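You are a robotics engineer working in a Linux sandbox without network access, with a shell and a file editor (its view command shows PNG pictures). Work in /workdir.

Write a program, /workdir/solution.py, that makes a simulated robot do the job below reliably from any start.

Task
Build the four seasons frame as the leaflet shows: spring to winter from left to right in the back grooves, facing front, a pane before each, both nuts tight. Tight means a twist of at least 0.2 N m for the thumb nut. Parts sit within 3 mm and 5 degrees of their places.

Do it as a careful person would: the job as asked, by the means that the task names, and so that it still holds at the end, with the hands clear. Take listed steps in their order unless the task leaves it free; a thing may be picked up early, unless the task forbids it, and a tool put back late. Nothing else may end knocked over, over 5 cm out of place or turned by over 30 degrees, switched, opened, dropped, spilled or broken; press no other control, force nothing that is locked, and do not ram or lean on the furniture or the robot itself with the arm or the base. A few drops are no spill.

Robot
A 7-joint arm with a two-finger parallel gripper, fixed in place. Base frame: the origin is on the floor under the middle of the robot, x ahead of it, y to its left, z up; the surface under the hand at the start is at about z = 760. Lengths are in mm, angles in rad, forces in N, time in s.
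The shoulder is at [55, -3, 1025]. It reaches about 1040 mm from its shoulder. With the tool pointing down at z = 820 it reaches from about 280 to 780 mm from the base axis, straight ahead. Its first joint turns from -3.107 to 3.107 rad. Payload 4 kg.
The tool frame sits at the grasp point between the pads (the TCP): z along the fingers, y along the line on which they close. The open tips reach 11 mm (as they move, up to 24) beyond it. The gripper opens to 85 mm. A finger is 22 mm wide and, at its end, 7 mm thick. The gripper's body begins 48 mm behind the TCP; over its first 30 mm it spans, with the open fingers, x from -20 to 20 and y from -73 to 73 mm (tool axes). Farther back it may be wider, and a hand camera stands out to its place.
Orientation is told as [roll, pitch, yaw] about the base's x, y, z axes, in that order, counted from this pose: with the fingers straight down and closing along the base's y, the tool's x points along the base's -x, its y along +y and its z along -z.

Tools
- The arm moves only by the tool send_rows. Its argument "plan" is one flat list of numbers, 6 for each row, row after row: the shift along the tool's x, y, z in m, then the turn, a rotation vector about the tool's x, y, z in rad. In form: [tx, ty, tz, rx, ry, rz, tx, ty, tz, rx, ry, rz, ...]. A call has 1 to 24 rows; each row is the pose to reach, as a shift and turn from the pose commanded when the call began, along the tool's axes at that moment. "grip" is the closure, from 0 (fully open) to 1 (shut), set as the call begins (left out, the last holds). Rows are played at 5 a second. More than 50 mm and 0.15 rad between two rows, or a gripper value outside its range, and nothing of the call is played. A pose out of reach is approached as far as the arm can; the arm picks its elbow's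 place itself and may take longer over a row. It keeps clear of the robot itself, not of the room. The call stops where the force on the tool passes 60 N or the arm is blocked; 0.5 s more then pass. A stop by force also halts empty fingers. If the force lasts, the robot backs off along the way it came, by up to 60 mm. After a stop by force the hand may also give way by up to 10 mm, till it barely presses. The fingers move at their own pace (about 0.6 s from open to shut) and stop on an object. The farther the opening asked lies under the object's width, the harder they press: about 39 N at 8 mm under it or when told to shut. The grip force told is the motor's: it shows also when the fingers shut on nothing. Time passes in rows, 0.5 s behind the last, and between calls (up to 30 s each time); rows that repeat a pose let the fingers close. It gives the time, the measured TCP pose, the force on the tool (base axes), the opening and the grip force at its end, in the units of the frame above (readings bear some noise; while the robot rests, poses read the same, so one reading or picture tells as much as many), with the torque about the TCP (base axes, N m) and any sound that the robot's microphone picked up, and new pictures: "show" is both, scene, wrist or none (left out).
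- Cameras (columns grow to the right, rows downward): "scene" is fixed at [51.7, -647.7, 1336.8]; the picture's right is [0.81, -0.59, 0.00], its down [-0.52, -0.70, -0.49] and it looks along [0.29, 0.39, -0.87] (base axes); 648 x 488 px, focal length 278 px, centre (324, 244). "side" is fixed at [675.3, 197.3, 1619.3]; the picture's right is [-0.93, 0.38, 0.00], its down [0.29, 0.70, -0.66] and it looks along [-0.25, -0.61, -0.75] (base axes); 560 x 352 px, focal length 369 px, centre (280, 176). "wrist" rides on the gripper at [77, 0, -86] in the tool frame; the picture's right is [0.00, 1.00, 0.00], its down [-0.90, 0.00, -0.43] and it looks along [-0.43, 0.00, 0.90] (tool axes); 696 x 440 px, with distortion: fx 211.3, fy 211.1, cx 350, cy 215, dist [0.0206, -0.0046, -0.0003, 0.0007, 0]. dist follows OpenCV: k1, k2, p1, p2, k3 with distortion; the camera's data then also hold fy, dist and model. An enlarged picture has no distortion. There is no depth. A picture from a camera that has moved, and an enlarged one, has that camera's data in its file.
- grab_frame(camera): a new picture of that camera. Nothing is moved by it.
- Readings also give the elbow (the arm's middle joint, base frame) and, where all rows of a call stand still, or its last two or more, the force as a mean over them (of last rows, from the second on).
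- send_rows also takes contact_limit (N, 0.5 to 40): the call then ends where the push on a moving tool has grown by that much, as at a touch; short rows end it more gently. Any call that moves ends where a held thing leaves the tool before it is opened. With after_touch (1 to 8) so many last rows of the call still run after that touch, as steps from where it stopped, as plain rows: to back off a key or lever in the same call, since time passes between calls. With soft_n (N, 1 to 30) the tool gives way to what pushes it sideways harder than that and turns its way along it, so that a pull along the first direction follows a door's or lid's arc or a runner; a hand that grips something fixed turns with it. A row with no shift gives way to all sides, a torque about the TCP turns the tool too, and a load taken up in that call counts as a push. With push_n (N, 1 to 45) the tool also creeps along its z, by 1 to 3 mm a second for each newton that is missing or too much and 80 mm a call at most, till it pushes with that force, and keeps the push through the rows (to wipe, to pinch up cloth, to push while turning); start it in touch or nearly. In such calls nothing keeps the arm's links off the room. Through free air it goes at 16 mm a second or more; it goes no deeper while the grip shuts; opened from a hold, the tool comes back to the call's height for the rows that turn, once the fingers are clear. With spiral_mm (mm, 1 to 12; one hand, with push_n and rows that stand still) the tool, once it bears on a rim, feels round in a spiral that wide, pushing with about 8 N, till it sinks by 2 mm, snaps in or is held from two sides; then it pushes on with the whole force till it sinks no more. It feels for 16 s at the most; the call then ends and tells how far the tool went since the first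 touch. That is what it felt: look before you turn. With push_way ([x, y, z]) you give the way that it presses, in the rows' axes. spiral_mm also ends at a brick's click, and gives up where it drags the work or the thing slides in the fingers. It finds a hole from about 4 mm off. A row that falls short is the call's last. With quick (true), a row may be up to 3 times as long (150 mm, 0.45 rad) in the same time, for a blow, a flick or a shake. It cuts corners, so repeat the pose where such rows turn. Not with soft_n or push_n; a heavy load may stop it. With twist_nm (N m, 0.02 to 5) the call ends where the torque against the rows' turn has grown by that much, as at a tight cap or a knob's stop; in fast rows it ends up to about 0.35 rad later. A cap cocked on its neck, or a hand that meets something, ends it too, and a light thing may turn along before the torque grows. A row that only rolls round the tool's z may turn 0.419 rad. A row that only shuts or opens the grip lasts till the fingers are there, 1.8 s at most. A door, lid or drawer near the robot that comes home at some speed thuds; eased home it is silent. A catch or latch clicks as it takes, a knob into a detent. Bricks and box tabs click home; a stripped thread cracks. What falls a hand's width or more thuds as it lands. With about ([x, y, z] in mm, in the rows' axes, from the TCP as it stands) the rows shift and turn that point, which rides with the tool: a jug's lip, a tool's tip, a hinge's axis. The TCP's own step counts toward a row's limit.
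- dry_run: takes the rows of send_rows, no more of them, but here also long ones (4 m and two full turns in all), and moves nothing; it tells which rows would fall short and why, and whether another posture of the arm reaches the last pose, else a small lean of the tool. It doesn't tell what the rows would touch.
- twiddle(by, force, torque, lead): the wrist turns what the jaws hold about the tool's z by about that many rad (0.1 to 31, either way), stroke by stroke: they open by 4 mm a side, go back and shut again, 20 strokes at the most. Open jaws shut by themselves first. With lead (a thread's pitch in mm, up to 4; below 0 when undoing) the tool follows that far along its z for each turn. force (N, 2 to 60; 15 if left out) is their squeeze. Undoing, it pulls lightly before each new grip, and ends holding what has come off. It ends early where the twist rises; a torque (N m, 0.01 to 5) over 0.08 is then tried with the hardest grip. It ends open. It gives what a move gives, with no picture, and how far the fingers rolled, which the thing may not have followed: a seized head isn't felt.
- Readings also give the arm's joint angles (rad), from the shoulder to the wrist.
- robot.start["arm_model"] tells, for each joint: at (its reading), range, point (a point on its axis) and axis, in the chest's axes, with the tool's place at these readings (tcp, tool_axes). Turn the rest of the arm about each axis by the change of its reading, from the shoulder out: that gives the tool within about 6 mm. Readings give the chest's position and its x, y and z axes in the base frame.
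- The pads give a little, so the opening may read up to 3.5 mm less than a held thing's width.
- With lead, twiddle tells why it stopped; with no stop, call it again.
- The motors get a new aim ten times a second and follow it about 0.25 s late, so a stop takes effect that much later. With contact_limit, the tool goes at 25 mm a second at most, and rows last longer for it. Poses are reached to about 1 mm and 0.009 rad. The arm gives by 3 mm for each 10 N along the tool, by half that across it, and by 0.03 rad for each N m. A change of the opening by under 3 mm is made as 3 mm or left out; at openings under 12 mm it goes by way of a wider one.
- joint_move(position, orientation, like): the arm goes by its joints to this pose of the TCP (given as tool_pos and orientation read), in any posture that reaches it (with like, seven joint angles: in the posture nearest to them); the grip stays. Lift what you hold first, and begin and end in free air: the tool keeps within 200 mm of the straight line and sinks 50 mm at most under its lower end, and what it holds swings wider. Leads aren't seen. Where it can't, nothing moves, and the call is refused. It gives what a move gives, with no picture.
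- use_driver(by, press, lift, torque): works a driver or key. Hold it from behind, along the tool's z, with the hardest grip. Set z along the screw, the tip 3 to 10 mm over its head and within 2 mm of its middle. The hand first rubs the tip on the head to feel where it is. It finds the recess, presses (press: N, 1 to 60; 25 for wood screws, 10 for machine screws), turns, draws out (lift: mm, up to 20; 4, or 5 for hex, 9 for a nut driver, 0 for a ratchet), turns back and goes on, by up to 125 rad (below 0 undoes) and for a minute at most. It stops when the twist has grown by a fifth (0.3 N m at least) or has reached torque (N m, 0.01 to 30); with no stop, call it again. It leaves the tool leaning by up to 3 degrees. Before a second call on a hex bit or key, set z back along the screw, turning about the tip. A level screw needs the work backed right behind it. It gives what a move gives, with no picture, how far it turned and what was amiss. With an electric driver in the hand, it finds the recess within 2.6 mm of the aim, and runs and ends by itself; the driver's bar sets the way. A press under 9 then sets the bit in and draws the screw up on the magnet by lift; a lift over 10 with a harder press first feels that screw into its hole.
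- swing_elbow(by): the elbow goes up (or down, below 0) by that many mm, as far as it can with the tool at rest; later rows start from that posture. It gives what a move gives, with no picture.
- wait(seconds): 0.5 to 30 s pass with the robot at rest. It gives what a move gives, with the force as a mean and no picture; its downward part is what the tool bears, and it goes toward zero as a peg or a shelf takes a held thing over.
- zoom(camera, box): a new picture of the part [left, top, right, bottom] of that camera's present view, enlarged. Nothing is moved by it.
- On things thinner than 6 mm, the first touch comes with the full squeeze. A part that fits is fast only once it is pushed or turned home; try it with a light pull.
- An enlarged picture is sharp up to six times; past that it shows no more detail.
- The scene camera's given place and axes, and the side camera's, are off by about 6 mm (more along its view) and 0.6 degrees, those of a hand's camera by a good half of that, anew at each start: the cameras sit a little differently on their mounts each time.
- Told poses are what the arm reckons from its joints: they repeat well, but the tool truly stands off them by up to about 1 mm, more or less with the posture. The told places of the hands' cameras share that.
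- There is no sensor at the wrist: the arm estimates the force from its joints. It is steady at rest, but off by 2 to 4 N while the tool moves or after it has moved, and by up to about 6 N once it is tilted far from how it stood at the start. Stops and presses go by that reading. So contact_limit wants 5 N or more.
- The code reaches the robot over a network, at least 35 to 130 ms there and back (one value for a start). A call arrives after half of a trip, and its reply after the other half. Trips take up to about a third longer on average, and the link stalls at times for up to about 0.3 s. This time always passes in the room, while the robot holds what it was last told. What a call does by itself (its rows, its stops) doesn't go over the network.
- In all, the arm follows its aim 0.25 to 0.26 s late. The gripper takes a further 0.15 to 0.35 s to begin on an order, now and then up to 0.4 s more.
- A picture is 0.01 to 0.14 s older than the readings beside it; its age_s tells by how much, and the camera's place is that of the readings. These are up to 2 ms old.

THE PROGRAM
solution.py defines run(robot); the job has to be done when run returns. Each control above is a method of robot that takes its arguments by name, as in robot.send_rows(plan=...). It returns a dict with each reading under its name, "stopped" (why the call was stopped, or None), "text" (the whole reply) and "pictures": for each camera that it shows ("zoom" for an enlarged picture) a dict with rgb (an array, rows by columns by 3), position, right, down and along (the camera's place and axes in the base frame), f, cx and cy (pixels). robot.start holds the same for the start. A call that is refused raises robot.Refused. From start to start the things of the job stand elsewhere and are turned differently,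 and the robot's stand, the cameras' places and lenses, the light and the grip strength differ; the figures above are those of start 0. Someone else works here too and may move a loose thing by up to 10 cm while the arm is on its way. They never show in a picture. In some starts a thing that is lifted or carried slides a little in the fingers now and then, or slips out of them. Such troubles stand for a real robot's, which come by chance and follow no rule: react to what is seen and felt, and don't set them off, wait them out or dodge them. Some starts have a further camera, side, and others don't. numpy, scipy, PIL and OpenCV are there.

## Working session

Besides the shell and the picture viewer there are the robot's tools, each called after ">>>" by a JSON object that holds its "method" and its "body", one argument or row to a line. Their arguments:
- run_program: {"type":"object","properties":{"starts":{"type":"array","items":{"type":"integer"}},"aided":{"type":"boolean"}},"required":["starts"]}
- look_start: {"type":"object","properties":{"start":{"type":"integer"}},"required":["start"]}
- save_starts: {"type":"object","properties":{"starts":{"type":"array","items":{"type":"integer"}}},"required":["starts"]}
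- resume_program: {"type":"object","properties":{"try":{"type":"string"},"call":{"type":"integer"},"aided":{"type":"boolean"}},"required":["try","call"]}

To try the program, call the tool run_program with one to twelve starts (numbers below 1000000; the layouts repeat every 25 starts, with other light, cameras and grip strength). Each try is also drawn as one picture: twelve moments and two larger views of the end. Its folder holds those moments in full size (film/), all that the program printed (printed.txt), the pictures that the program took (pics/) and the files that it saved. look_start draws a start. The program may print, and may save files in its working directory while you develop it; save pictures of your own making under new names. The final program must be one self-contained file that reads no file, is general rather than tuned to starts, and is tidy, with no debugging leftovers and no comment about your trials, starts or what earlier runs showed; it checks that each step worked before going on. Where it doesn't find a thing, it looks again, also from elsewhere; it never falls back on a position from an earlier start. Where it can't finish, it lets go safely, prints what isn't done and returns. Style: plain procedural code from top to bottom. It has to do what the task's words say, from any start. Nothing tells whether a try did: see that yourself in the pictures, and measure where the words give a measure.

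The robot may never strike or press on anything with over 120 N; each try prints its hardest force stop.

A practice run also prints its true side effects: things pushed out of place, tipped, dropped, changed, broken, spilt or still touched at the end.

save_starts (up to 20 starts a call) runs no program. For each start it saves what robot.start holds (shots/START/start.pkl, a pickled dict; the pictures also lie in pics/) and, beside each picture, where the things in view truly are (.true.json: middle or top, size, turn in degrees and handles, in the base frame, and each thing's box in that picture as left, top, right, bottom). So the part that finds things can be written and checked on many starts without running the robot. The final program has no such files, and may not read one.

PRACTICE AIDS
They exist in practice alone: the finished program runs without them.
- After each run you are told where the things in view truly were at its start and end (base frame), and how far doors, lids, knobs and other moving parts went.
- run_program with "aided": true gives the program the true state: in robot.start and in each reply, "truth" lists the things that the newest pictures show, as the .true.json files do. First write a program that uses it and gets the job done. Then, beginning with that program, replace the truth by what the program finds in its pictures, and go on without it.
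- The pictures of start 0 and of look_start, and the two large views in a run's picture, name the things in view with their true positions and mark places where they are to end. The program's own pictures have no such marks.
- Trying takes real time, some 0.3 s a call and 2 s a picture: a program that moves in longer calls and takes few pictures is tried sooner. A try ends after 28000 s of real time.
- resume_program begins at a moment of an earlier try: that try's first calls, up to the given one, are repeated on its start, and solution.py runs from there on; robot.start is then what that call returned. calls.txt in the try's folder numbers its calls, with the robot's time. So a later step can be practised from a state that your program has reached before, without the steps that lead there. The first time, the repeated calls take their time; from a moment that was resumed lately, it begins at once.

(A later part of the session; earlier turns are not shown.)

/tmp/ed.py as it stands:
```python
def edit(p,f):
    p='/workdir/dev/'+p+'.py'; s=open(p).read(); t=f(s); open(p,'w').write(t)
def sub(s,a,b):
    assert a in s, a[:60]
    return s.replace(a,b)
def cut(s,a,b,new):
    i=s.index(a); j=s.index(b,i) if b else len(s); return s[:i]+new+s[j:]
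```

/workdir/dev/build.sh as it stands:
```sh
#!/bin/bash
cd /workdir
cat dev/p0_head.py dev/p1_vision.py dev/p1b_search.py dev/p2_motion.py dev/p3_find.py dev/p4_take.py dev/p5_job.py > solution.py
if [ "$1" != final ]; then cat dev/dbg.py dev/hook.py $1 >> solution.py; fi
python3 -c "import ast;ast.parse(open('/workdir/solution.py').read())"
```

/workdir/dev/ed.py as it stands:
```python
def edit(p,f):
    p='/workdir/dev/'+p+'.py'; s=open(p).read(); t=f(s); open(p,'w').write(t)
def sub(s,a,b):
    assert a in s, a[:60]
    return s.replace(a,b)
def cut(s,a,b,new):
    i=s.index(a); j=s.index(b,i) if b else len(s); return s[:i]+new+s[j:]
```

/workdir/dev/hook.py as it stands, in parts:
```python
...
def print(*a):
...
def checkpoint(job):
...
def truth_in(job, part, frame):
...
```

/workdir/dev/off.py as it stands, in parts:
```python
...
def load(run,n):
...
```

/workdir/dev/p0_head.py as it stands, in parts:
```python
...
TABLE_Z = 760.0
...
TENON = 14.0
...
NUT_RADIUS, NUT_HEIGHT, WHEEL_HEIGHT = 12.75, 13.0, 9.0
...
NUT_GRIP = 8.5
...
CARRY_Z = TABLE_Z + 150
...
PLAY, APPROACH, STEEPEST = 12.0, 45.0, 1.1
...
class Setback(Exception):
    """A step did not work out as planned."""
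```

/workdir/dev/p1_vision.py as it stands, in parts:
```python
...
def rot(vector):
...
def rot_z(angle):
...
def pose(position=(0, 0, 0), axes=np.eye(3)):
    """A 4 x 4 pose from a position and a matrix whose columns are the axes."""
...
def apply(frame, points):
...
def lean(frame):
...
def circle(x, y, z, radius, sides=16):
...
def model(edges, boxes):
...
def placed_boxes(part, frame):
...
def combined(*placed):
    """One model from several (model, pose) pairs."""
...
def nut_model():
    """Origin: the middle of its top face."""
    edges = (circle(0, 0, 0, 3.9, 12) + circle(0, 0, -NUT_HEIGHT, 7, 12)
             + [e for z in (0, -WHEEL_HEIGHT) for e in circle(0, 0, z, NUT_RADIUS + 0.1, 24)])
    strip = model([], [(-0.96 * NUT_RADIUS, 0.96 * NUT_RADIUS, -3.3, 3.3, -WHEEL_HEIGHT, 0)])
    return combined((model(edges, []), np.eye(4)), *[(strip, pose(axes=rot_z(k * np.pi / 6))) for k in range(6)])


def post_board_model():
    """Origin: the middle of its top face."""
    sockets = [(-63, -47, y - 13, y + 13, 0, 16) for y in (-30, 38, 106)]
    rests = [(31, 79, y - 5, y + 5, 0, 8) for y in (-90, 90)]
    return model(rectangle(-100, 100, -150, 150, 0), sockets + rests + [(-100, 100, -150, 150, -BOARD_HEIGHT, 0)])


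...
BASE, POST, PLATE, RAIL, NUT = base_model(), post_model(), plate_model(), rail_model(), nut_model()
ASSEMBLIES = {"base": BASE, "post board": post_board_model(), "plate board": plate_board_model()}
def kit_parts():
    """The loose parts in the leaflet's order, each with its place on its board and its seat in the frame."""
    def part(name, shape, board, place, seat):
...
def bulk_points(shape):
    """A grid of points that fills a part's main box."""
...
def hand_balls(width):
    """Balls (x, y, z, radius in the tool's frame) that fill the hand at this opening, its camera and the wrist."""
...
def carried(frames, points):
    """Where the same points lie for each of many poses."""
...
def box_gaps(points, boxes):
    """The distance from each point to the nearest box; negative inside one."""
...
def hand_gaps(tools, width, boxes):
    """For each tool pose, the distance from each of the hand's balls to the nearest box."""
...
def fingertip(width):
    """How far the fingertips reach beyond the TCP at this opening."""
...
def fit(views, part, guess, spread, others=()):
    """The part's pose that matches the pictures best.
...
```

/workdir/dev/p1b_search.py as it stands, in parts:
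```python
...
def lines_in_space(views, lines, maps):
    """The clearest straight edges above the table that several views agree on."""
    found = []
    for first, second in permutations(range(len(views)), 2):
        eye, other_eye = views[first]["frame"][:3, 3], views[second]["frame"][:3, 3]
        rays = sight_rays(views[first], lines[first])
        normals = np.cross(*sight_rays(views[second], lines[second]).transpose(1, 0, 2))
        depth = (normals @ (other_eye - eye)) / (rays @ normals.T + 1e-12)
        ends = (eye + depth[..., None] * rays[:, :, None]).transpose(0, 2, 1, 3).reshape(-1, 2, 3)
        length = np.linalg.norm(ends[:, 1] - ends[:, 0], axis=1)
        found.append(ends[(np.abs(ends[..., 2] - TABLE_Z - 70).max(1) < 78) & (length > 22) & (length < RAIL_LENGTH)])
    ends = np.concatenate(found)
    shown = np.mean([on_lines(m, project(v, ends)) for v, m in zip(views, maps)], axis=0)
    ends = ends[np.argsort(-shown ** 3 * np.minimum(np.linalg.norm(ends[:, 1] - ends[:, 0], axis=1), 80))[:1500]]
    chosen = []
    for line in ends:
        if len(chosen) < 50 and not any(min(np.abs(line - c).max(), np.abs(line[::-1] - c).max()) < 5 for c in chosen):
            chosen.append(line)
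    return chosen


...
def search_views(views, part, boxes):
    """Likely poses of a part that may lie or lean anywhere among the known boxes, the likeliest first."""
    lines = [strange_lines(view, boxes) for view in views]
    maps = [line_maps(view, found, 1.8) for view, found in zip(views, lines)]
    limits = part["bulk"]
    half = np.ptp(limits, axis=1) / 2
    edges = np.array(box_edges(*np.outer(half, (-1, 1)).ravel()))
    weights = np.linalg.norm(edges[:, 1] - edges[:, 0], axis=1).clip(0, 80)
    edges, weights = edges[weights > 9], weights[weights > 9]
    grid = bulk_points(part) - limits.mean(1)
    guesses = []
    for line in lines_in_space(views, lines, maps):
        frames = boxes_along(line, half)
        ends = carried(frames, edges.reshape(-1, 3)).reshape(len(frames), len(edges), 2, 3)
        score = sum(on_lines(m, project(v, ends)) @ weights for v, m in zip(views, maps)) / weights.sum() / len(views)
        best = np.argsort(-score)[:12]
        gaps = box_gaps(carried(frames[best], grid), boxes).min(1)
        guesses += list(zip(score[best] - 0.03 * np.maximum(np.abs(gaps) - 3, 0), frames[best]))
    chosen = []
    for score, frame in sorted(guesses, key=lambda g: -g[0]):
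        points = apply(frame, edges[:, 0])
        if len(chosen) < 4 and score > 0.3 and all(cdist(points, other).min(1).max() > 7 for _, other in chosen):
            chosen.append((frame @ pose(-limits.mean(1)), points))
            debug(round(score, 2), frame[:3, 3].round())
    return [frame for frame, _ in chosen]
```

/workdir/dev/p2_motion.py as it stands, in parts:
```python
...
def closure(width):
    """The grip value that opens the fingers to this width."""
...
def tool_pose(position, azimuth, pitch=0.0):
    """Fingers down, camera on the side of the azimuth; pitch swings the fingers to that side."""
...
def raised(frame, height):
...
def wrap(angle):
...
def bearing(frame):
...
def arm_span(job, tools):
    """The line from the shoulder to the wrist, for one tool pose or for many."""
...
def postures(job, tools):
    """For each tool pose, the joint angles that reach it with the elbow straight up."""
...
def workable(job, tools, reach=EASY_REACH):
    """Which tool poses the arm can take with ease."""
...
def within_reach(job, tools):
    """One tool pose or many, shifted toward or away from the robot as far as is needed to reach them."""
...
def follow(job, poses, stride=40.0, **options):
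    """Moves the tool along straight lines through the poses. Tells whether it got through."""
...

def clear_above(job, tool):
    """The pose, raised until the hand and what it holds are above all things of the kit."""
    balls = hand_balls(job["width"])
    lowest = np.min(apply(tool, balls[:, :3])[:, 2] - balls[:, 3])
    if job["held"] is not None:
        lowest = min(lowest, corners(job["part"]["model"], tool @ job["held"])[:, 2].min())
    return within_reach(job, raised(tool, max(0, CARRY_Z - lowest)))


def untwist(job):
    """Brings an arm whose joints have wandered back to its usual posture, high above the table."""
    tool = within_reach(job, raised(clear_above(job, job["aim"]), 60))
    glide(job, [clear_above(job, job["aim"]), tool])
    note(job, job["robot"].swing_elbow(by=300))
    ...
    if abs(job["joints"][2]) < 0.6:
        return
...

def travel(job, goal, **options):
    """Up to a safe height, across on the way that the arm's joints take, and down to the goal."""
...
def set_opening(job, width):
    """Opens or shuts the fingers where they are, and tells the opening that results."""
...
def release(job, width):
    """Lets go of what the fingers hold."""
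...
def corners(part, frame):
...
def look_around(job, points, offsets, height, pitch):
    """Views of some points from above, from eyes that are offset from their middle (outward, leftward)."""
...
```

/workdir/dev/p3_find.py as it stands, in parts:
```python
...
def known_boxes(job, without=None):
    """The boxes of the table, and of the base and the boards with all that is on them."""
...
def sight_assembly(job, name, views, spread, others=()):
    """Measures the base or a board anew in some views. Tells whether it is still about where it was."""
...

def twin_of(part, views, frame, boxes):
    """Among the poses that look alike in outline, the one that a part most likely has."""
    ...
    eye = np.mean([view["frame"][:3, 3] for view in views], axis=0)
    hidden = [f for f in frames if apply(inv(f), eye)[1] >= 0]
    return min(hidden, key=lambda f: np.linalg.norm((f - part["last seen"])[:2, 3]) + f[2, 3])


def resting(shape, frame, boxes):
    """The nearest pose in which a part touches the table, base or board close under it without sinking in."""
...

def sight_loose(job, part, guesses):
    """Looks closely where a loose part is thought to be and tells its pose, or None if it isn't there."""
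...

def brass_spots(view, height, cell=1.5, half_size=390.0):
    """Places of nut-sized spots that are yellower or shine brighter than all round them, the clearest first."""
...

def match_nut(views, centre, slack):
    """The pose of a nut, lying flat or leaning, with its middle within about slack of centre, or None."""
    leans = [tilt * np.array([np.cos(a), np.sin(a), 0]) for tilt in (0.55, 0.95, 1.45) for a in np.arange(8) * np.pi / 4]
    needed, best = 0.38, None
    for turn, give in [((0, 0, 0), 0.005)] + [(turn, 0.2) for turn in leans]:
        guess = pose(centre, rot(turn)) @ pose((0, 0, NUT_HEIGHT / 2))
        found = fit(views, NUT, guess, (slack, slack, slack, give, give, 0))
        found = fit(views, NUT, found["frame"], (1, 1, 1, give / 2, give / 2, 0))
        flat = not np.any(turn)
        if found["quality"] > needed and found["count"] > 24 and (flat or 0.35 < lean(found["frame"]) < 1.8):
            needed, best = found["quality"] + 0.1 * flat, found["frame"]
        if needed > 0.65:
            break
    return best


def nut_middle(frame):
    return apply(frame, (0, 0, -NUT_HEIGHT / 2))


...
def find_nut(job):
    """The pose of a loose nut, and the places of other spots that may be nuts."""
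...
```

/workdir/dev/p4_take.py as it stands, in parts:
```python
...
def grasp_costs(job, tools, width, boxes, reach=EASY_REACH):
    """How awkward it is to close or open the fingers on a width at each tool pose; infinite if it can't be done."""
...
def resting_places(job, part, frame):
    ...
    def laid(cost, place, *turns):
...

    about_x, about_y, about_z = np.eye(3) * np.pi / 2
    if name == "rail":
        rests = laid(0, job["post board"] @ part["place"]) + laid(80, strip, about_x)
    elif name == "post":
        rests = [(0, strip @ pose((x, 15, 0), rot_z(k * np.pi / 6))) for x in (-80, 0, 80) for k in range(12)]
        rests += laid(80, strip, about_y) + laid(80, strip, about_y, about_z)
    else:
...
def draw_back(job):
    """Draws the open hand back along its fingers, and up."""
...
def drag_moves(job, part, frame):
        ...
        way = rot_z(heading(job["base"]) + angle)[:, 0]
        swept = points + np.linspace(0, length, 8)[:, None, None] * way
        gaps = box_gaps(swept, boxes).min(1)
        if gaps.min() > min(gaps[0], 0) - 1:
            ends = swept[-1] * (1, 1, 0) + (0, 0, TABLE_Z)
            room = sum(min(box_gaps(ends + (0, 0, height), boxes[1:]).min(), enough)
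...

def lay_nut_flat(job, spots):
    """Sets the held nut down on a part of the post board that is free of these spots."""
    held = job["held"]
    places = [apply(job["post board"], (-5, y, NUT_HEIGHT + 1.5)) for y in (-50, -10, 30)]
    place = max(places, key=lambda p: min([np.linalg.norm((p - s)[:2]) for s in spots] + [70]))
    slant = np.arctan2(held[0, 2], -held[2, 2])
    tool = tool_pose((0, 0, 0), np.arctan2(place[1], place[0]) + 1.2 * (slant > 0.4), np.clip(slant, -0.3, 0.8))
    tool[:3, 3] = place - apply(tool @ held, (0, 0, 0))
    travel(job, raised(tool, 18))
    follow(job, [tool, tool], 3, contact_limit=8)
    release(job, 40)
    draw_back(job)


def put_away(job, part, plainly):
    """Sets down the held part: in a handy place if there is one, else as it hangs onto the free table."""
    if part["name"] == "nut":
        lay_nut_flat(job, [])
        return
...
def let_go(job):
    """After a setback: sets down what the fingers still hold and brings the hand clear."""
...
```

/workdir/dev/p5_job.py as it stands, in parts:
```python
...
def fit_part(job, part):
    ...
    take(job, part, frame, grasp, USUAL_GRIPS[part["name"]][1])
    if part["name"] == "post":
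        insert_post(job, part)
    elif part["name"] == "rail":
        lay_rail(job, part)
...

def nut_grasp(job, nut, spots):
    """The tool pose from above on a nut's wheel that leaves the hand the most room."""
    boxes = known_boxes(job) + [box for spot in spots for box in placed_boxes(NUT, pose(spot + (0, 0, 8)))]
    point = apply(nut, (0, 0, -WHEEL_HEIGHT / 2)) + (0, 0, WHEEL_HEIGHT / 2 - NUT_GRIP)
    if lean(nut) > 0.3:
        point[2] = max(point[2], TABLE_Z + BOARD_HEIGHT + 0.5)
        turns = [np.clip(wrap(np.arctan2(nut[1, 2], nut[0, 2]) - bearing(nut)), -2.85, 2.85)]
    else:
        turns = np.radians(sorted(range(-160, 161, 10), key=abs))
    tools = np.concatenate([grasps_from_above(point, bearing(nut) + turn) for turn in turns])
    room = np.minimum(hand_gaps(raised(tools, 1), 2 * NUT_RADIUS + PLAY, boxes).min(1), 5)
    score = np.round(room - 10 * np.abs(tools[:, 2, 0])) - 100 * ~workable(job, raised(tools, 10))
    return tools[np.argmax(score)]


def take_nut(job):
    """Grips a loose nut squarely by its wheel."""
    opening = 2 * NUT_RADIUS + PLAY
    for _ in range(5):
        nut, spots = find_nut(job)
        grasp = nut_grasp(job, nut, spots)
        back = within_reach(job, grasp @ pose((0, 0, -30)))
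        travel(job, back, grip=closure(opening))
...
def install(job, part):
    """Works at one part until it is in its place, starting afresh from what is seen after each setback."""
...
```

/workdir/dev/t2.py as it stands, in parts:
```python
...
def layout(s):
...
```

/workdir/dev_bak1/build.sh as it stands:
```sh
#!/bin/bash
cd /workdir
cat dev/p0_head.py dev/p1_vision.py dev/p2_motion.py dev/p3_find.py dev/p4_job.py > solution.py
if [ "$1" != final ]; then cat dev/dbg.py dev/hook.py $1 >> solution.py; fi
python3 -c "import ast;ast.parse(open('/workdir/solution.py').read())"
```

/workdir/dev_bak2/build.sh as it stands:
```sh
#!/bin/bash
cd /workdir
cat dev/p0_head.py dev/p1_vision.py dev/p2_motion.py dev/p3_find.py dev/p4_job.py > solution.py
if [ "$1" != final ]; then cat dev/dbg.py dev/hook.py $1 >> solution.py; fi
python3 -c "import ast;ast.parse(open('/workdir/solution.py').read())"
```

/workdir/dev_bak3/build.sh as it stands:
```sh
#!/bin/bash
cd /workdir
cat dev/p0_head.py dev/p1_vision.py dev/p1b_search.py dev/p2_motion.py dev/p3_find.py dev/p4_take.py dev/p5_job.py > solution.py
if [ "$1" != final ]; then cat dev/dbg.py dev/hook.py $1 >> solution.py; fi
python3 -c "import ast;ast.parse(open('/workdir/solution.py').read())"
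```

```bash
cd /workdir && python3 - <<'EOF'
exec(open('/workdir/dev/ed.py').read())
def p4(s):
    s=sub(s,'''        rests = laid(0, job["post board"] @ part["place"]) + laid(80, strip, about_x)
''','''        rests = laid(0, job["post board"] @ part["place"])
        rests += [rest for place, slant in product((strip, job["post board"] @ part["place"]), (-0.9, 0.9))
                  for rest in laid(80, place, (slant, 0, 0))]
''')
    s=sub(s,'about_x, about_y, about_z = np.eye(3) * np.pi / 2','about_y, about_z = np.eye(3)[1:] * np.pi / 2')
    s=sub(s,'''        swept = points + np.linspace(0, length, 8)[:, None, None] * way
        gaps = box_gaps(swept, boxes).min(1)
        if gaps.min() > min(gaps[0], 0) - 1:
''','''        swept = points + np.arange(5, length + 1, 2.5)[:, None, None] * way
        if box_gaps(swept + (0, 0, 1), boxes).min() > -0.5:
''')
    return s
edit('p4_take',p4)
def p3(s):
    s=sub(s,'''def twin_of(''','''def post_end_for_end(views, frame, boxes):
    """A post's pose with its tenon at the right end. Only its short edges tell the ends apart."""
    short = dict(POST, edges=POST["edges"][np.linalg.norm(POST["edges"][:, 1] - POST["edges"][:, 0], axis=1) < 50])
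    fits = [fit(views, short, frame @ twin @ pose((0, 0, shift)), (0.3, 0.3, 3, 0.003, 0.003, 0.01), boxes)
            for twin in POST["twins"][::2] for shift in (-TENON, 0, TENON)]
    debug('ends', [(round(f["quality"], 2), f["count"]) for f in fits])
    return max(fits, key=lambda f: evidence(f) * (corners(POST, f["frame"])[:, 2].min() > TABLE_Z - 4))["frame"]


def twin_of(''')
    s=sub(s,'''    if part["name"] == "post":
        return frame
''','''    if part["name"] == "post":
        return post_end_for_end(views, frame, boxes)
''')
    return s
edit('p3_find',p3)
edit('p1_vision',lambda s: s.rstrip('\n')+'''


def evidence(found):
    """How strongly the pictures speak for a fit, to compare it with others."""
    return found["quality"] ** 2 * found["count"]
''')
EOF
cat > dev/t8.py <<'EOF'
exec(open('/workdir/dev/dd.py').read())
import re
def debug(*a): print(a[1],end=' ')
for d in sorted(glob.glob('/workdir/runs/02[12]_*')):
    L=open(d+'/log.txt').read().split('\n'); last=None
    for l in L:
        m=re.match(r'\s+fit(\d+) ',l)
        if m: last=int(m[1])
        if l.startswith('  # found post'):
            r=load(d.split('/')[-1],last); f=r['frame']; t=time.time()
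            print(d[-7:],last,'lean %.0f'%np.degrees(lean(f)),re.search(r'\[[^\]]*\]',l)[0],end=' ')
            g=post_end_for_end(r['views'],f,r['others'])
            print('flip' if g[:3,2]@f[:3,2]<0 else 'same',(inv(f)@g@pose((0,0,51)))[2,3].round()-51,'%.0fs'%(time.time()-t),flush=True)
EOF
python3 dev/t8.py | sed 's/np.float64//g; s/(\(0\.[0-9]*\))/\1/g'
```

```text
tart111 30 lean 180 [-0.3, -0.6,  0. ] [(0.32, 154), (0.21, 144), (0.17, 117), (0.14, 54), (0.17, 84), (0.59, 91)] flip 0.0 1s
tart111 32 lean 90 [ 0.2, -0.5,  0.9] [(0.23, 89), (0.14, 89), (0.1, 89), (0.03, 69), (0.04, 87), (0.53, 85)] flip 1.0 1s
tart111 34 lean 180 [ 0.2, -0.2,  0.1] [(0.56, 144), (0.56, 144), (0.29, 120), (0.27, 52), (0.58, 75), (0.59, 75)] same 0.0 1s
tart111 36 lean 90 [ 0.2, -0.7, -0.3] [(0.06, 88), (0.49, 87), (0.12, 91), (0.02, 80), (0.24, 85), (0.14, 90)] same 0.0 1s
tart111 46 lean 84 [ 0.5, -0.4,  0. ] [(0.08, 54), (0.41, 55), (0.15, 59), (0.04, 59), (0.2, 71), (0.17, 75)] same 0.0 1s
tart111 48 lean 0 [ 0.4,  0.3, -0.1] [(0.29, 78), (0.55, 94), (0.55, 94), (0.39, 151), (0.39, 151), (0.3, 144)] same 0.0 1s
tart114 25 lean 90 [ 0.5, -0.1,  0.6] [(0.05, 78), (0.5, 86), (0.19, 97), (0.02, 82), (0.19, 86), (0.15, 85)] same 0.0 1s
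tart217 25 lean 90 [ 0.1, -0.7, -1. ] [(0.08, 70), (0.54, 69), (0.25, 68), (0.13, 20), (0.37, 34), (0.21, 61)] same 0.0 1s
tart218 35 lean 1 [ 0.3, -0.6,  0.5] [(0.2, 54), (0.57, 91), (0.56, 91), (0.11, 142), (0.3, 160), (0.24, 129)] same 0.0 1s
tart218 45 lean 0 [-0.3, -0.3,  0.5] [(0.2, 53), (0.58, 89), (0.58, 89), (0.31, 155), (0.32, 154), (0.24, 125)] same 0.0 1s
tart220 25 lean 0 [-0.1,  0. ,  0.9] [(0.2, 87), (0.68, 91), (0.67, 92), (0.13, 155), (0.31, 162), (0.28, 130)] same 0.0 1s
tart223 30 lean 108 [ 0.9,  0.1, -0.5] [(0.08, 102), (0.47, 103), (0.21, 107), (0.06, 68), (0.27, 71), (0.13, 80)] same 0.0 1s
tart223 32 lean 0 [ 1.5, -1.1,  0.7] [(0.24, 76), (0.52, 80), (0.52, 80), (0.27, 143), (0.27, 143), (0.25, 119)] same 0.0 1s
tart110 37 lean 92 [-0.1, -1.2, -0.7] [(0.06, 74), (0.5, 82), (0.18, 95), (0.02, 85), (0.24, 81), (0.22, 76)] same 0.0 1s
tart110 41 lean 0 [-0.4, -1. ,  0.3] [(0.28, 77), (0.6, 80), (0.57, 85), (0.38, 143), (0.38, 143), (0.28, 137)] same 0.0 1s
tart220 32 lean 180 [ 0.2,  0. , -0. ] [(0.33, 164), (0.3, 130), (0.2, 121), (0.2, 53), (0.21, 86), (0.63, 93)] flip 0.0 1s
tart220 36 lean 90 [ 0.1,  0.1, -1. ] [(0.23, 78), (0.18, 80), (0.08, 82), (0.01, 74), (0.06, 85), (0.54, 82)] flip -1.0 1s
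tart220 40 lean 0 [ 0.5, -0.5,  4.5] [(0.61, 54), (0.62, 54), (0.11, 92), (0.11, 150), (0.56, 127), (0.56, 127)] flip 4.0 1sTraceback (most recent call last):
  File "/workdir/dev/t8.py", line 11, in <module>
    print(d[-7:],last,'lean %.0f'%np.degrees(lean(f)),re.search(r'\[[^\]]*\]',l)[0],end=' ')
                                                      ~~~~~~~~~~~~~~~~~~~~~~~~~~^^^
TypeError: 'NoneType' object is not subscriptable
```

```bash
cd /workdir && sed -i 's/return found\["quality"\] \*\* 2 \* found\["count"\]/return found["quality"] ** 3 * found["count"]/' dev/p1_vision.py && d=$(ls -d runs/022*start109) && grep -n -E "fit0(5[0-9]|6[0-6]) |# |Setback|drop" $d/log.txt | sed -n '/drop/,$p' | head -34 | cut -c1-170
```

```text
101:! drop 5 picture 1.0 [144]
102:Setback: a picture slipped out of the fingers [146]
107:  # 0.47 [ 536. -160.  810.]
108:  # 0.46 [ 584. -199.  809.]
109:  # 0.45 [ 520. -172.  824.]
110:  # 0.43 [ 534. -160.  812.]
116:  fit050 sight_assembly q=0.46 n=620 [ 399.2 -364.   779.5] yaw -135.1 lean 0.0 d [-0.2 -0.1 -0.5  0.   0.   0. ]
117:  fit051 sight_assembly q=0.70 n=67 [ 168.4 -584.6  766.7] yaw -125.1 lean 0.0 d [-0.3 -0.2 -1.3  0.  -0.   0.1]
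118:  fit052 sight_assembly q=0.46 n=233 [ 587.7 -162.5  768.4] yaw -128.5 lean 0.1 d [ 0.6 -0.6  0.4 -0.1 -0.   0.1]
119:  # 0.47 [459. -97. 799.]
120:  # 0.46 [ 452. -106.  799.]
121:  # 0.44 [ 372. -167.  808.]
122:  # 0.38 [ 544. -205.  798.]
123:  # untwist [-1.768, 0.206, -1.03, 2.005, 0.271, 0.6, -0.141]
124:  fit053 sight_loose q=0.25 n=245 [481.6 -63.5 803.4] yaw 141.7 lean 90.0 d [ 4.3  3.1  2.9  0.1  0.5 -3.6]
125:  fit054 sight_loose q=0.24 n=251 [474.5 -72.3 803.4] yaw 142.5 lean 90.1 d [ 4.4  3.1  2.4  0.1  0.4 -3.6]
126:  fit055 sight_loose q=0.00 n=0 [ 366.  -176.6  849.2] yaw -63.4 lean 165.0 d [ 0. -0.  0.  0.  0.  0.]
127:  fit056 sight_loose q=0.00 n=0 [ 572.3 -172.9  794.5] yaw -38.6 lean 85.3 d [ 0.  0.  0.  0.  0. -0.]
128:  fit057 sight_loose q=0.25 n=245 [481.2 -63.9 803.5] yaw 142.6 lean 90.1 d [ 0.1  0.   0.6  0.  -0.1 -0. ]
129:  fit058 sight_assembly q=0.53 n=215 [ 399.2 -364.2  779.3] yaw -135.1 lean 0.0 d [ 0.2  0.1 -0.7  0.  -0.   0. ]
130:  fit059 sight_assembly q=0.00 n=0 [ 168.4 -584.6  768. ] yaw -125.1 lean 0.0 d [0. 0. 0. 0. 0. 0.]
131:  fit060 sight_assembly q=0.56 n=517 [ 588.7 -162.5  767. ] yaw -128.6 lean 0.1 d [-0.7  0.8 -1.  -0.   0.  -0.1]
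132:  # 0.45 [ 640. -140.  825.]
133:  # 0.43 [ 687. -168.  761.]
134:  # 0.41 [ 626. -123.  772.]
135:  # 0.41 [ 625. -126.  780.]
136:  fit061 sight_loose q=0.33 n=184 [ 640.6 -142.1  861.4] yaw -128.8 lean 170.4 d [ 2.  -8.1  7.7  0.2 -0.6 -0.4]
137:  fit062 sight_loose q=0.78 n=2 [ 660.1 -201.1  761.1] yaw 141.3 lean 90.1 d [-0.  0.  0. -0. -0.  0.]
138:  fit063 sight_loose q=0.07 n=45 [ 598.  -154.   770.5] yaw 142.1 lean 90.0 d [ 3.   0.4  1.3 -0.1  0.6 -0.5]
139:  fit064 sight_loose q=0.25 n=81 [655.7 -89.7 779.8] yaw 140.7 lean 91.3 d [-0.2 -0.6 -4.7 -2.4  0.1 -5.2]
140:  fit065 sight_loose q=0.38 n=197 [ 642.9 -144.1  861.3] yaw -128.7 lean 170.7 d [ 0.2 -3.   0.6 -0.3 -0.  -0.1]
141:  # likeness [0.   0.   0.   0.19]
142:  # found picture ('clear pane', array([-0.5, -6.7, -6.9]), -129.0, 0)
143:  # plan 56.0 41 -3.4 0.0
```

```bash
cd /workdir && d=$(ls -d runs/022*start109) && sed -n 98,116p $d/log.txt | cut -c1-170; python3 - <<'EOF'
exec(open('/workdir/dev/off.py').read())
r=load('022*start109',43); r2=load('022*start109',50)
im=np.vstack([np.hstack([v['rgb'] for v in x['views']]) for x in (r,r2) if len(x['views'])==3])
cv2.imwrite('/tmp/v.png',cv2.resize(im[...,::-1],None,fx=.8,fy=.8,interpolation=cv2.INTER_AREA))
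EOF
```

```text
  fit040 sight_assembly q=0.53 n=196 [ 588.8 -162.6  767. ] yaw -128.6 lean 0.1 d [ 0.2  0.  -1.   0.  -0.1  0. ]
  fit041 sight_stored q=0.67 n=32 [ 584.  -220.1  767.9] yaw -128.8 lean 0.2 d [-0.1  0.  -0.1  0.2  0.  -0.2]
  gripped t=214 [  -0.1   -0.3   86.3 -179.9   -0.    -0. ] F [-0.9, 0.9, 1.3] w 2.8
! drop 5 picture 1.0 [144]
Setback: a picture slipped out of the fingers [146]
== checkpoint call 149 t 223.1 bbbbblssssssss
  fit042 sight_assembly q=0.50 n=548 [ 399.1 -364.2  779. ] yaw -135.1 lean 0.0 d [ 0.2 -0.2 -1.  -0.  -0.  -0.1]
  fit043 sight_assembly q=0.64 n=40 [ 168.4 -585.   766. ] yaw -125.2 lean 0.0 d [ 0.8  0.2 -2.  -0.  -0.  -0.1]
  fit044 sight_assembly q=0.52 n=408 [ 588.5 -162.4  767.2] yaw -128.6 lean 0.1 d [ 0.  -0.4 -0.8 -0.1 -0.1  0. ]
  # 0.47 [ 536. -160.  810.]
  # 0.46 [ 584. -199.  809.]
  # 0.45 [ 520. -172.  824.]
  # 0.43 [ 534. -160.  812.]
  fit045 sight_loose q=0.19 n=211 [ 566.5 -128.4  806.6] yaw 140.5 lean 89.7 d [-4.6 -2.8 -0.7  0.   0.4  2.3]
  fit046 sight_loose q=0.04 n=19 [ 613.5 -169.3  800.3] yaw 116.4 lean 78.8 d [-0.5 -1.   0.3  0.4 -0.2 -1. ]
  fit047 sight_loose q=0.16 n=170 [ 512.6 -162.2  863.9] yaw -128.6 lean 162.6 d [-3.2 -0.9  1.5 -1.1 -0.1  0.1]
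  fit048 sight_loose q=0.14 n=199 [ 509.6 -195.2  811.1] yaw 121.1 lean 95.9 d [-5.4  2.3  1.1  0.9 -0.6  3.8]
  fit049 sight_loose q=0.19 n=211 [ 566.5 -128.5  806.5] yaw 140.3 lean 89.6 d [-0.1  0.   0.   0.   0.1 -0. ]
  fit050 sight_assembly q=0.46 n=620 [ 399.2 -364.   779.5] yaw -135.1 lean 0.0 d [-0.2 -0.1 -0.5  0.   0.   0. ]
```

View /tmp/v.png

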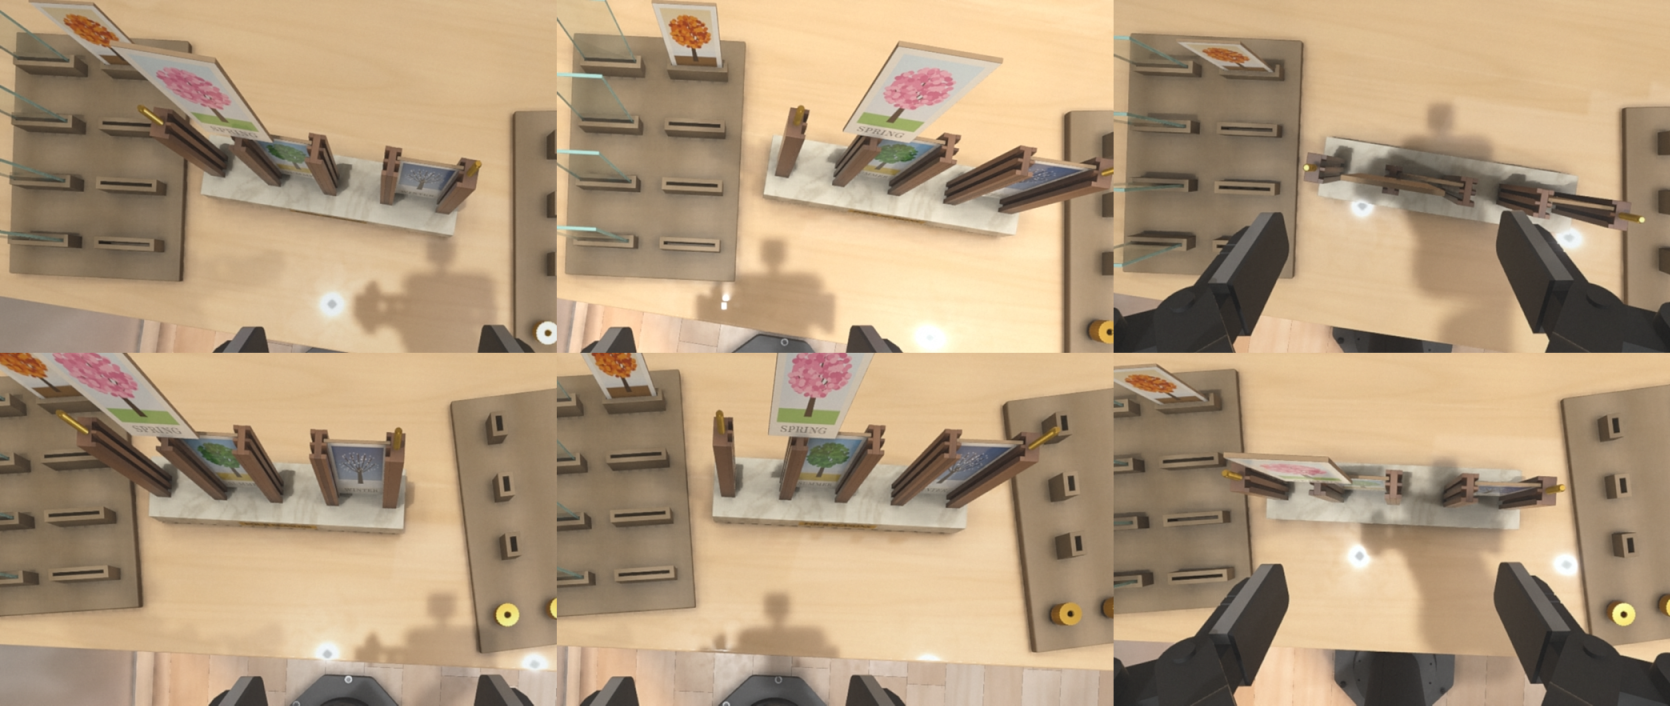

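```bash
cd /workdir && python3 - <<'EOF'
exec(open('/workdir/dev/ed.py').read())
def p1b(s):
    s=sub(s,'np.abs(ends[..., 2] - TABLE_Z - 70).max(1) < 78','np.abs(ends[..., 2] - TABLE_Z - 105).max(1) < 113')
    s=sub(s,'len(chosen) < 4 and score','len(chosen) < 8 and score')
    return s
edit('p1b_search',p1b)
def p3(s):
    s=sub(s,'''    hidden = [f for f in frames if apply(inv(f), eye)[1] >= 0]
    return min(hidden, key=lambda f: np.linalg.norm((f - part["last seen"])[:2, 3]) + f[2, 3])
''','''    hidden = [f for f in frames if apply(inv(f), eye)[1] > -70]
    last = part["last seen"]
    return min(hidden, key=lambda f: np.linalg.norm((f - last)[:2, 3]) + f[2, 3] - 20 * f[:3, 1] @ last[:3, 1])
''')
    s=cut(s,'def sight_loose(','def brass_spots(','''def is_vacant(job, part, frame):
    """Whether a part can have this pose: it does not run through known things, nor is it where one of its like is."""
    shape = part["model"]
    middle, ends = shape["bulk"].mean(1), list(product(*shape["bulk"]))
    for other in job["parts"]:
        if other["model"] is shape and other["state"] != "loose":
            built = other["state"] == "built"
            known = job["base"] @ other["seat"] if built else job[other["board"]] @ other["place"]
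            if cdist(apply(frame, ends), apply(known, ends)).min(1).max() < (5 if built else 14):
                return False
    inside = apply(frame, middle + 0.3 * (bulk_points(shape) - middle))
    return np.mean(box_gaps(inside, known_boxes(job)[1:]) < 0) < 0.3


def empty_slots(job, part):
    """The poses that a part would have in each empty mortise, groove or holder that it fits."""
    alike = [p for p in job["parts"] if p["model"] is part["model"]]
    return ([job["base"] @ p["seat"] for p in alike if p["state"] != "built"]
            + [job[p["board"]] @ p["place"] for p in alike if p["state"] != "stored"])


def sight_loose(job, part, guesses):
    """Looks closely where a loose part is thought to be and tells its pose, or None if it isn't there."""
    shape = part["model"]
    zone = np.concatenate([corners(shape, guesses[0] @ twin) for twin in shape["twins"]])
    height = max(290, zone[:, 2].max() - TABLE_Z + 170)
    views = look_around(job, zone, ((-60, -70), (-60, 70), (60, 0)), height, 0.2)
    boxes = known_boxes(job)
    sizes = np.ptp(shape["bulk"], axis=1)
    spread = np.r_[np.maximum(3, sizes / 45), np.where(sizes == sizes.max(), 0.08, 3 / sizes.max())]
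    twins = shape["twins"][::2] if part["name"] == "post" else shape["twins"][:1]
    fits = [fit(views, shape, guess @ twin, share * spread, boxes)
            for guess, twin, share in product(guesses, twins, (1, 0.25))]
    fits = [f for f in fits if is_vacant(job, part, f["frame"])]
    if not fits:
        return None
    found = fit(views, shape, max(fits, key=evidence)["frame"], spread / 3, boxes)
    if found["quality"] < 0.37 or found["count"] < 30:
        return None
    return resting(shape, twin_of(part, views, found["frame"], boxes), boxes)


def search_around(job, part, spot):
    """Looks for a loose part round a spot, first widely and then closely where it seems to be. Tells its pose or None."""
    shape = part["model"]
    zone = np.r_[spot[:2], TABLE_Z + 20] + [(x, y, 0) for x in (-130, 130) for y in (-130, 130)]
    views = look_around(job, zone, ((-120, -110), (-120, 110), (10, 0)), 350, 0.44)
    for name in ASSEMBLIES:
        sight_assembly(job, name, views, (4, 4, 1, 0.002, 0.002, 0.012))
    boxes = known_boxes(job)
    guesses = [g for g in search_views(views, shape, boxes) + empty_slots(job, part) if is_vacant(job, part, g)]
    fits = sorted((fit(views, shape, g, (1, 1, 1, 0.015, 0.015, 0.015), boxes) for g in guesses), key=evidence)
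    debug('ranked', [(f["frame"][:3, 3].round().tolist(), round(float(f["quality"]), 2), f["count"]) for f in fits[::-1][:5]])
    guesses = [f["frame"] for f in fits[::-1] if f["quality"] > 0.25]
    for _ in range(2):
        if not guesses:
            break
        middles = carried(guesses, shape["bulk"].mean(1)[None])[:, 0]
        near = np.linalg.norm(middles - middles[0], axis=1) < 40
        frame = sight_loose(job, part, np.array(guesses)[near][:4])
        if frame is not None:
            return frame
        guesses = list(np.array(guesses)[~near])
    return None


def find_loose(job, part):
    """The pose of a part that is out of its place: it is sought where it was last, then all over the work."""
    frame = sight_loose(job, part, [part["last seen"]]) if part.pop("set down", False) else None
    spots = [part["last seen"][:3, 3]] + [apply(job["base"], (x, y, 0)) for y in (-40, 130) for x in (0, -270, 270)]
    while frame is None:
        if not spots:
            raise Setback("a %s was not found" % part["name"])
        frame = search_around(job, part, spots.pop(0))
    part["last seen"] = frame
    debug('found', part['name'], truth_in(job, part, frame))
    return frame


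''')
    return s
edit('p3_find',p3)
EOF
cat > dev/t10.py <<'EOF'
# ranking of guesses on the recorded wide views
exec(open('/workdir/dev/dd.py').read())
import re
def debug(*a): pass
def cases(pat):
    for d in sorted(glob.glob('/workdir/runs/'+pat)):
        L=open(d+'/log.txt').read().split('\n'); state=None; first=True
        for i,l in enumerate(L):
            m=re.match(r'== checkpoint call (\d+)',l)
            if m: state=m[1]; first='slipped' in L[i-1] or 'slipped' in L[i-2]
            if first and re.match(r'  # 0\.\d+ \[',l) and 'sight_assembly' in L[i-1]:
                first=False
                n=int(re.search(r'fit(\d+)',L[i-1])[1]); end=None
                for j in range(i,len(L)):
                    if L[j].startswith('=='): break
                    if L[j].startswith('  # found'): end=int(re.findall(r'fit(\d+)','\n'.join(L[i:j]))[-1]); break
                yield d,state,n,end
for d,state,n,end in cases(sys.argv[1]):
    job=pickle.load(open(d+'/state_%s.pkl'%state,'rb')); part=job['part']
    for p,k in zip(job['parts'],kit_parts()): p.update(model=k['model'])
    run=d.split('/')[-1]; views=load(run,n)['views']; shape=part['model']; boxes=known_boxes(job); t=time.time()
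    G=search_views(views,shape,boxes); S=empty_slots(job,part)
    F=[(k<len(G),k,fit(views,shape,g,(1,1,1,.015,.015,.015),boxes)) for k,g in enumerate(G+S) if is_vacant(job,part,g)]
    F.sort(key=lambda x:-evidence(x[2]))
    mid=shape['bulk'].mean(1); true=apply(load(run,end)['frame'],mid) if end else np.zeros(3)
    print(d[-3:],n,part['name'],' '.join('%s%d:%.2f/%d/%dmm'%('g' if a else 's',k,f['quality'],f['count'],np.linalg.norm(apply(f['frame'],mid)-true)) for a,k,f in F[:4]),'%.0fs'%(time.time()-t),flush=True)
EOF
(python3 dev/t10.py '022*start1*' > /tmp/o1 2>&1 & python3 dev/t10.py '022*start2*' > /tmp/o2 2>&1; wait); cat /tmp/o1 /tmp/o2
```

```text
105 44 picture g0:0.50/51/0mm g4:0.43/54/1mm g1:0.32/56/7mm g3:0.35/39/6mm 6s
105 76 pane g0:0.56/64/0mm g4:0.57/56/2mm g7:0.55/58/2mm g2:0.49/76/3mm 5s
105 136 pane g7:0.60/15/7mm g0:0.40/48/1mm g3:0.66/9/3mm g1:0.36/36/1mm 3s
109 44 picture g0:0.57/97/281mm g1:0.47/93/280mm g4:0.36/98/281mm g3:0.31/109/283mm 5s
110 28 post g1:0.36/144/0mm g3:0.32/140/2mm g0:0.33/125/11mm g2:0.30/128/6mm 4s
110 50 picture g0:0.72/91/0mm g1:0.64/91/4mm g2:0.54/90/8mm g6:0.50/94/1mm 4s
110 113 pane g3:0.54/80/1mm g0:0.52/77/1mm g2:0.51/77/1mm g7:0.47/76/3mm 6s
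110 121 pane g5:0.35/56/296mm g1:0.34/56/288mm g7:0.39/36/204mm g3:0.31/72/294mm 5s
114 54 pane g1:0.47/42/2mm g0:0.45/40/1mm s12:0.77/5/346mm g2:0.37/42/5mm 5s
204 59 pane s9:0.57/29/6mm g4:0.57/26/7mm g7:0.31/36/9mm s8:0.31/25/67mm 6s
208 56 pane g0:0.71/53/1mm g7:0.56/67/6mm s16:0.56/52/0mm g3:0.58/30/130mm 4s
217 39 picture g0:0.56/47/0mm g2:0.40/63/4mm g3:0.39/41/10mm g1:0.34/47/2mm 5s
218 46 picture g0:0.66/55/0mm g1:0.53/54/2mm g4:0.54/47/2mm g2:0.51/52/3mm 5s
220 23 post g2:0.46/80/6mm g6:0.31/74/3mm g0:0.26/76/7mm g4:0.24/70/2mm 4s
220 55 post g0:0.54/91/0mm g2:0.47/78/4mm g4:0.39/78/1mm g6:0.36/85/6mm 5s
223 34 picture g0:0.52/56/0mm g4:0.65/23/3mm g6:0.62/25/3mm g7:0.45/49/0mm 6s
225 46 picture g2:0.56/74/0mm g0:0.56/72/0mm g3:0.33/66/0mm g4:0.30/56/9mm 4s
225 60 picture g0:0.78/69/0mm g1:0.73/71/1mm g2:0.70/69/0mm g6:0.69/65/0mm 5s
225 81 pane g0:0.56/54/0mm g2:0.50/58/6mm g7:0.50/51/312mm g4:0.33/58/9mm 3s
225 103 pane g0:0.61/76/2mm g7:0.58/72/3mm g3:0.56/73/2mm g2:0.56/74/1mm 4s
```

```bash
cd /workdir && python3 - <<'EOF'
exec(open('/workdir/dev/ed.py').read())
def p1(s):
    s=cut(s,'    edges = (circle(0, 0, 0, 3.9, 12)','def post_board_model','''    edges = [edge for z, radius, sides in ((0, 3.9, 12), (0, NUT_RADIUS + 0.1, 24), (-WHEEL_HEIGHT, NUT_RADIUS + 0.1, 24),
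                                           (-NUT_HEIGHT, 7, 12), (-NUT_HEIGHT, 3.9, 12))
             for edge in circle(0, 0, z, radius, sides)]
    strip = model([], [(-0.96 * NUT_RADIUS, 0.96 * NUT_RADIUS, -3.3, 3.3, -WHEEL_HEIGHT, 0)])
    return combined((model(edges, []), np.eye(4)), *[(strip, pose(axes=rot_z(k * np.pi / 6))) for k in range(6)])


''')
    return s
edit('p1_vision',p1)
def p2(s):
    s=cut(s,'def clear_above(','def untwist(','''def lowest_point(job, tool):
    """The height of the lowest point of the hand and what it holds, at this tool pose."""
    balls = hand_balls(job["width"])
    lowest = np.min(apply(tool, balls[:, :3])[:, 2] - balls[:, 3])
    if job["held"] is not None:
        lowest = min(lowest, corners(job["part"]["model"], tool @ job["held"])[:, 2].min())
    return lowest


def clear_above(job, tool):
    """The pose, raised until the hand and what it holds are above all things of the kit."""
    return within_reach(job, raised(tool, max(0, CARRY_Z - lowest_point(job, tool))))


''')
    return s
edit('p2_motion',p2)
def p3(s):
    s=cut(s,'def match_nut(','def nut_middle(','''def match_nut(views, centre, slack):
    """The pose of a nut with its middle within about slack of centre, or None. It may lie either way up or lean."""
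    def matches(turns, give):
        for turn in turns:
            guess = pose(centre, rot(turn)) @ pose((0, 0, NUT_HEIGHT / 2))
            found = fit(views, NUT, guess, (slack, slack, slack, give, give, 0))
            found = fit(views, NUT, found["frame"], (1, 1, 1, give / 2, give / 2, 0))
            if found["count"] > 24 and (give < 0.1 or 0.35 < lean(found["frame"]) < 1.8):
                yield found["quality"] + 0.1 * (give < 0.1), found["frame"]

    found = list(matches([(0, 0, 0), (np.pi, 0, 0)], 0.005))
    debug('flat', [(round(float(q), 2), f[2, 3].round(1).item()) for q, f in found])
    if max([quality for quality, _ in found] + [0]) < 0.65:
        found += matches([tilt * rot_z(k * np.pi / 4)[0] for tilt in (0.55, 0.95, 1.45) for k in range(8)], 0.2)
    quality, frame = max(found + [(0.42, None)], key=lambda pair: pair[0])
    return frame


''')
    return s
edit('p3_find',p3)
def p4(s):
    s=cut(s,'def lay_nut_flat(','def put_away(','''def lay_nut_flat(job, spots):
    """Sets the held nut down, as nearly upright as the hand can turn it, on a part of the post board free of spots."""
    held = job["held"]
    pitch = np.clip(np.arctan2(held[0, 2], -held[2, 2]), -0.3, STEEPEST - 0.02)
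    tools, crowding = [], []
    for y, turn in product((-10, -50, 30), np.radians(sorted(range(-120, 121, 30), key=abs))):
        place = job["post board"] @ pose((-5, y, 1.2))
        tool = tool_pose(place[:3, 3], bearing(place) + turn, pitch) @ pose(-nut_middle(held))
        tools.append(raised(tool, place[2, 3] - lowest_point(job, tool)))
        crowding.append(sum(max(60 - np.linalg.norm((place[:3, 3] - spot)[:2]), 0) for spot in spots))
    tool = tools[np.argmin(grasp_costs(job, tools, 2 * NUT_RADIUS, known_boxes(job) + nut_boxes(spots)) + crowding)]
    travel(job, raised(tool, 18))
    follow(job, [tool, tool], 3, contact_limit=8)
    release(job, 40)
    draw_back(job)


''')
    s=sub(s,'def lay_nut_flat(','''def nut_boxes(spots):
    return [box for spot in spots for box in placed_boxes(NUT, pose(spot + (0, 0, 8)))]


def lay_nut_flat(''')
    return s
edit('p4_take',p4)
def p5(s):
    s=cut(s,'def nut_grasp(','def take_nut(','''def nut_grasp(job, nut, spots):
    """The tool pose on a nut's wheel that leaves the hand the most room.

    A nut that leans is taken so that it can be tipped upright; for one on its head, the hand leans the other way first.
    """
    point = apply(nut, (0, 0, -WHEEL_HEIGHT / 2)) + (0, 0, WHEEL_HEIGHT / 2 - NUT_GRIP)
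    turns, wanted = np.radians(sorted(range(-160, 161, 10), key=abs)), -np.clip(lean(nut) - 1.05, 0, 0.75)
    if 0.3 < lean(nut) < 2.8:
        turns = [np.clip(wrap(np.arctan2(nut[1, 2], nut[0, 2]) - bearing(nut)), -2.85, 2.85)]
    tools, penalties = [], []
    for turn, pitch in product(turns, np.radians(range(-44, 33, 2))):
        off_centre = 8 * np.sign(pitch) * (lean(nut) > 2.8)
        tool = tool_pose(point, bearing(nut) + turn, pitch) @ pose((off_centre, 0, -fingertip(0)))
        tips = apply(tool, [(x, 0, fingertip(2 * NUT_RADIUS)) for x in (-11, 11)])
        tools.append(raised(tool, max(corners(NUT, nut)[:, 2].min() + 1 - tips[:, 2].min(), 0)))
        penalties.append(10 * abs(pitch - wanted) + 0.1 * abs(turn))
    tools = np.array(tools)
    room = hand_gaps(raised(tools, 4), 2 * NUT_RADIUS + PLAY, known_boxes(job) + nut_boxes(spots)).min(1)
    return tools[np.argmax(np.minimum(room, 4.5) - penalties - 100 * ~workable(job, raised(tools, 10)))]


''')
    s=sub(s,'''    for _ in range(5):
        nut, spots = find_nut(job)
''','''    for _ in range(6):
        nut, spots = find_nut(job)
        debug('nut', 'lean %.0f' % np.degrees(lean(nut)), nut_middle(nut).round(1), truth_in(job, job['part'], nut))
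''')
    return s
edit('p5_job',p5)
EOF
cat > dev/x_nut.py <<'EOF'


def build(job):
    rng = np.random.default_rng(int(abs(job['correction'][0, 3]) * 1e6) % 100000)
    part = job['part'] = job['parts'][12]
    for k in range(12):
        if job['reply']['time'] > 400: break
        try:
            take_nut(job)
            T = [t for t in job['robot'].grab_frame(camera='wrist').get('truth') or [] if t['name'] == 'thumb nut']
            t = min(T, key=lambda t: np.linalg.norm(np.array(t['centre']) - job['tool'][:3, 3]))
            print('! holds a nut, tilt', t['tilt'], 't', job['reply']['time'])
            spot = apply(job['base'], (rng.uniform(100, 230), rng.uniform(-50, 60), 0))
            goal = clear_above(job, pose(spot, job['aim'][:3, :3]))
            travel(job, raised(goal, -rng.uniform(0, 15)))
            job['held'] = None
            job['robot'].send_rows(plan=np.ravel([[0.004 * k, 0.002 * k, 0, 0, 0, 0] for k in range(1, 5)]).tolist(), grip=closure(40))
            set_opening(job, 40); job['aim'] = job['tool']
        except (Setback, job['robot'].Refused) as trouble:
            print('Setback:', trouble)
            if 'not found' in str(trouble): break
            let_go(job)
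        checkpoint(job)
EOF
dev/build.sh dev/x_nut.py && python3 - <<'EOF'
exec(open('/workdir/dev/t2.py').read().split("if __name__")[0])
job=layout(0); job['part']=job['parts'][12]
for L in (0,.6,1.57,np.pi):
    n=pose(apply(job['post board'],(-5,-60,0)),rot((L,0,0))); n=raised(n,768-corners(NUT,n)[:,2].min())
    t=time.time(); g=nut_grasp(job,n,[]); h=inv(g)@n
    print(L,g[:3,2].round(2),apply(h,(0,0,-4.5)).round(1),np.arctan2(h[0,2],-h[2,2]).round(2),round(time.time()-t,1))
EOF
```

```text
0 [ 0.  0. -1.] [ 0.   0.  20.3] 0.0 0.3
0.6 [ 0.    0.14 -0.99] [-0.6  0.  20.3] 0.46 0.0
1.57 [ 0.    0.24 -0.97] [-1.   0.  20.4] 1.33 0.0
3.141592653589793 [ 0.63  0.21 -0.74] [ 6.7  0.  22.8] 2.41 0.2
```

```bash
cd /workdir && python3 - <<'EOF'
exec(open('/workdir/dev/t2.py').read().split("if __name__")[0])
job=layout(0); job['part']=job['parts'][12]
for s in (0,9,18):
  job=layout(s)
  p=apply(job['post board'],(-5,-60,10)); print(s,p.round())
  for pitch in (0,-.14,-.3,-.5,-.75):
    out=[]
    for turn in (0,.8,1.6,2.4,-1.6):
        t=tool_pose(p,np.arctan2(p[1],p[0])+turn,pitch)@pose((0,0,-24))
        out.append('%d %.1f %s'%(np.linalg.norm(arm_span(job,t)),postures(job,[t])[0,5],'ok' if workable(job,[t])[0] else '--'))
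    print('  ',pitch,' | '.join(out))
EOF
```

```text
0 [ 206. -617.  778.]
   0 637 1.1 ok | 637 1.1 ok | 637 1.1 ok | 637 1.1 ok | 637 1.1 ok
   -0.14 683 1.4 ok | 667 1.3 ok | 633 1.1 ok | 601 0.9 ok | 641 1.1 ok
   -0.3 733 1.9 -- | 702 1.5 ok | 632 1.1 ok | 561 0.7 ok | 648 1.2 ok
   -0.5 792 2.1 -- | 745 2.0 -- | 635 1.2 ok | 516 0.5 ok | 661 1.3 ok
   -0.75 858 2.3 -- | 796 2.1 -- | 647 1.3 ok | 472 0.6 ok | 682 1.5 ok
9 [ 122. -546.  778.]
   0 553 0.9 ok | 553 0.9 ok | 553 0.9 ok | 553 0.9 ok | 553 0.9 ok
   -0.14 599 1.1 ok | 583 1.0 ok | 549 0.9 ok | 517 0.7 ok | 558 0.9 ok
   -0.3 649 1.4 ok | 617 1.2 ok | 548 0.9 ok | 477 0.5 ok | 567 1.0 ok
   -0.5 708 1.8 ok | 660 1.5 ok | 552 1.0 ok | 432 0.4 ok | 582 1.1 ok
   -0.75 773 2.3 -- | 711 1.9 ok | 565 1.1 ok | 389 0.6 ok | 606 1.3 ok
18 [  55. -610.  778.]
   0 612 1.0 ok | 612 1.0 ok | 612 1.0 ok | 612 1.0 ok | 612 1.0 ok
   -0.14 658 1.3 ok | 642 1.2 ok | 608 1.0 ok | 576 0.8 ok | 617 1.1 ok
   -0.3 708 1.7 ok | 677 1.4 ok | 607 1.0 ok | 536 0.6 ok | 624 1.1 ok
   -0.5 767 2.1 -- | 719 1.8 -- | 610 1.1 ok | 491 0.5 ok | 638 1.2 ok
   -0.75 833 2.3 -- | 770 2.1 -- | 621 1.2 ok | 447 0.6 ok | 661 1.4 ok
```

```bash
cd /workdir && python3 - <<'EOF'
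s=open('dev/x_nut.py').read()
s=s.replace("    part = job['part'] = job['parts'][12]\n","    for k in (0, 1, 2, 11):\n        install(job, job['parts'][k])\n    part = job['part'] = job['parts'][12]\n").replace("> 400","> 520")
open('dev/x_nut.py','w').write(s)
EOF
dev/build.sh dev/x_nut.py
```

```text
(no output)
```

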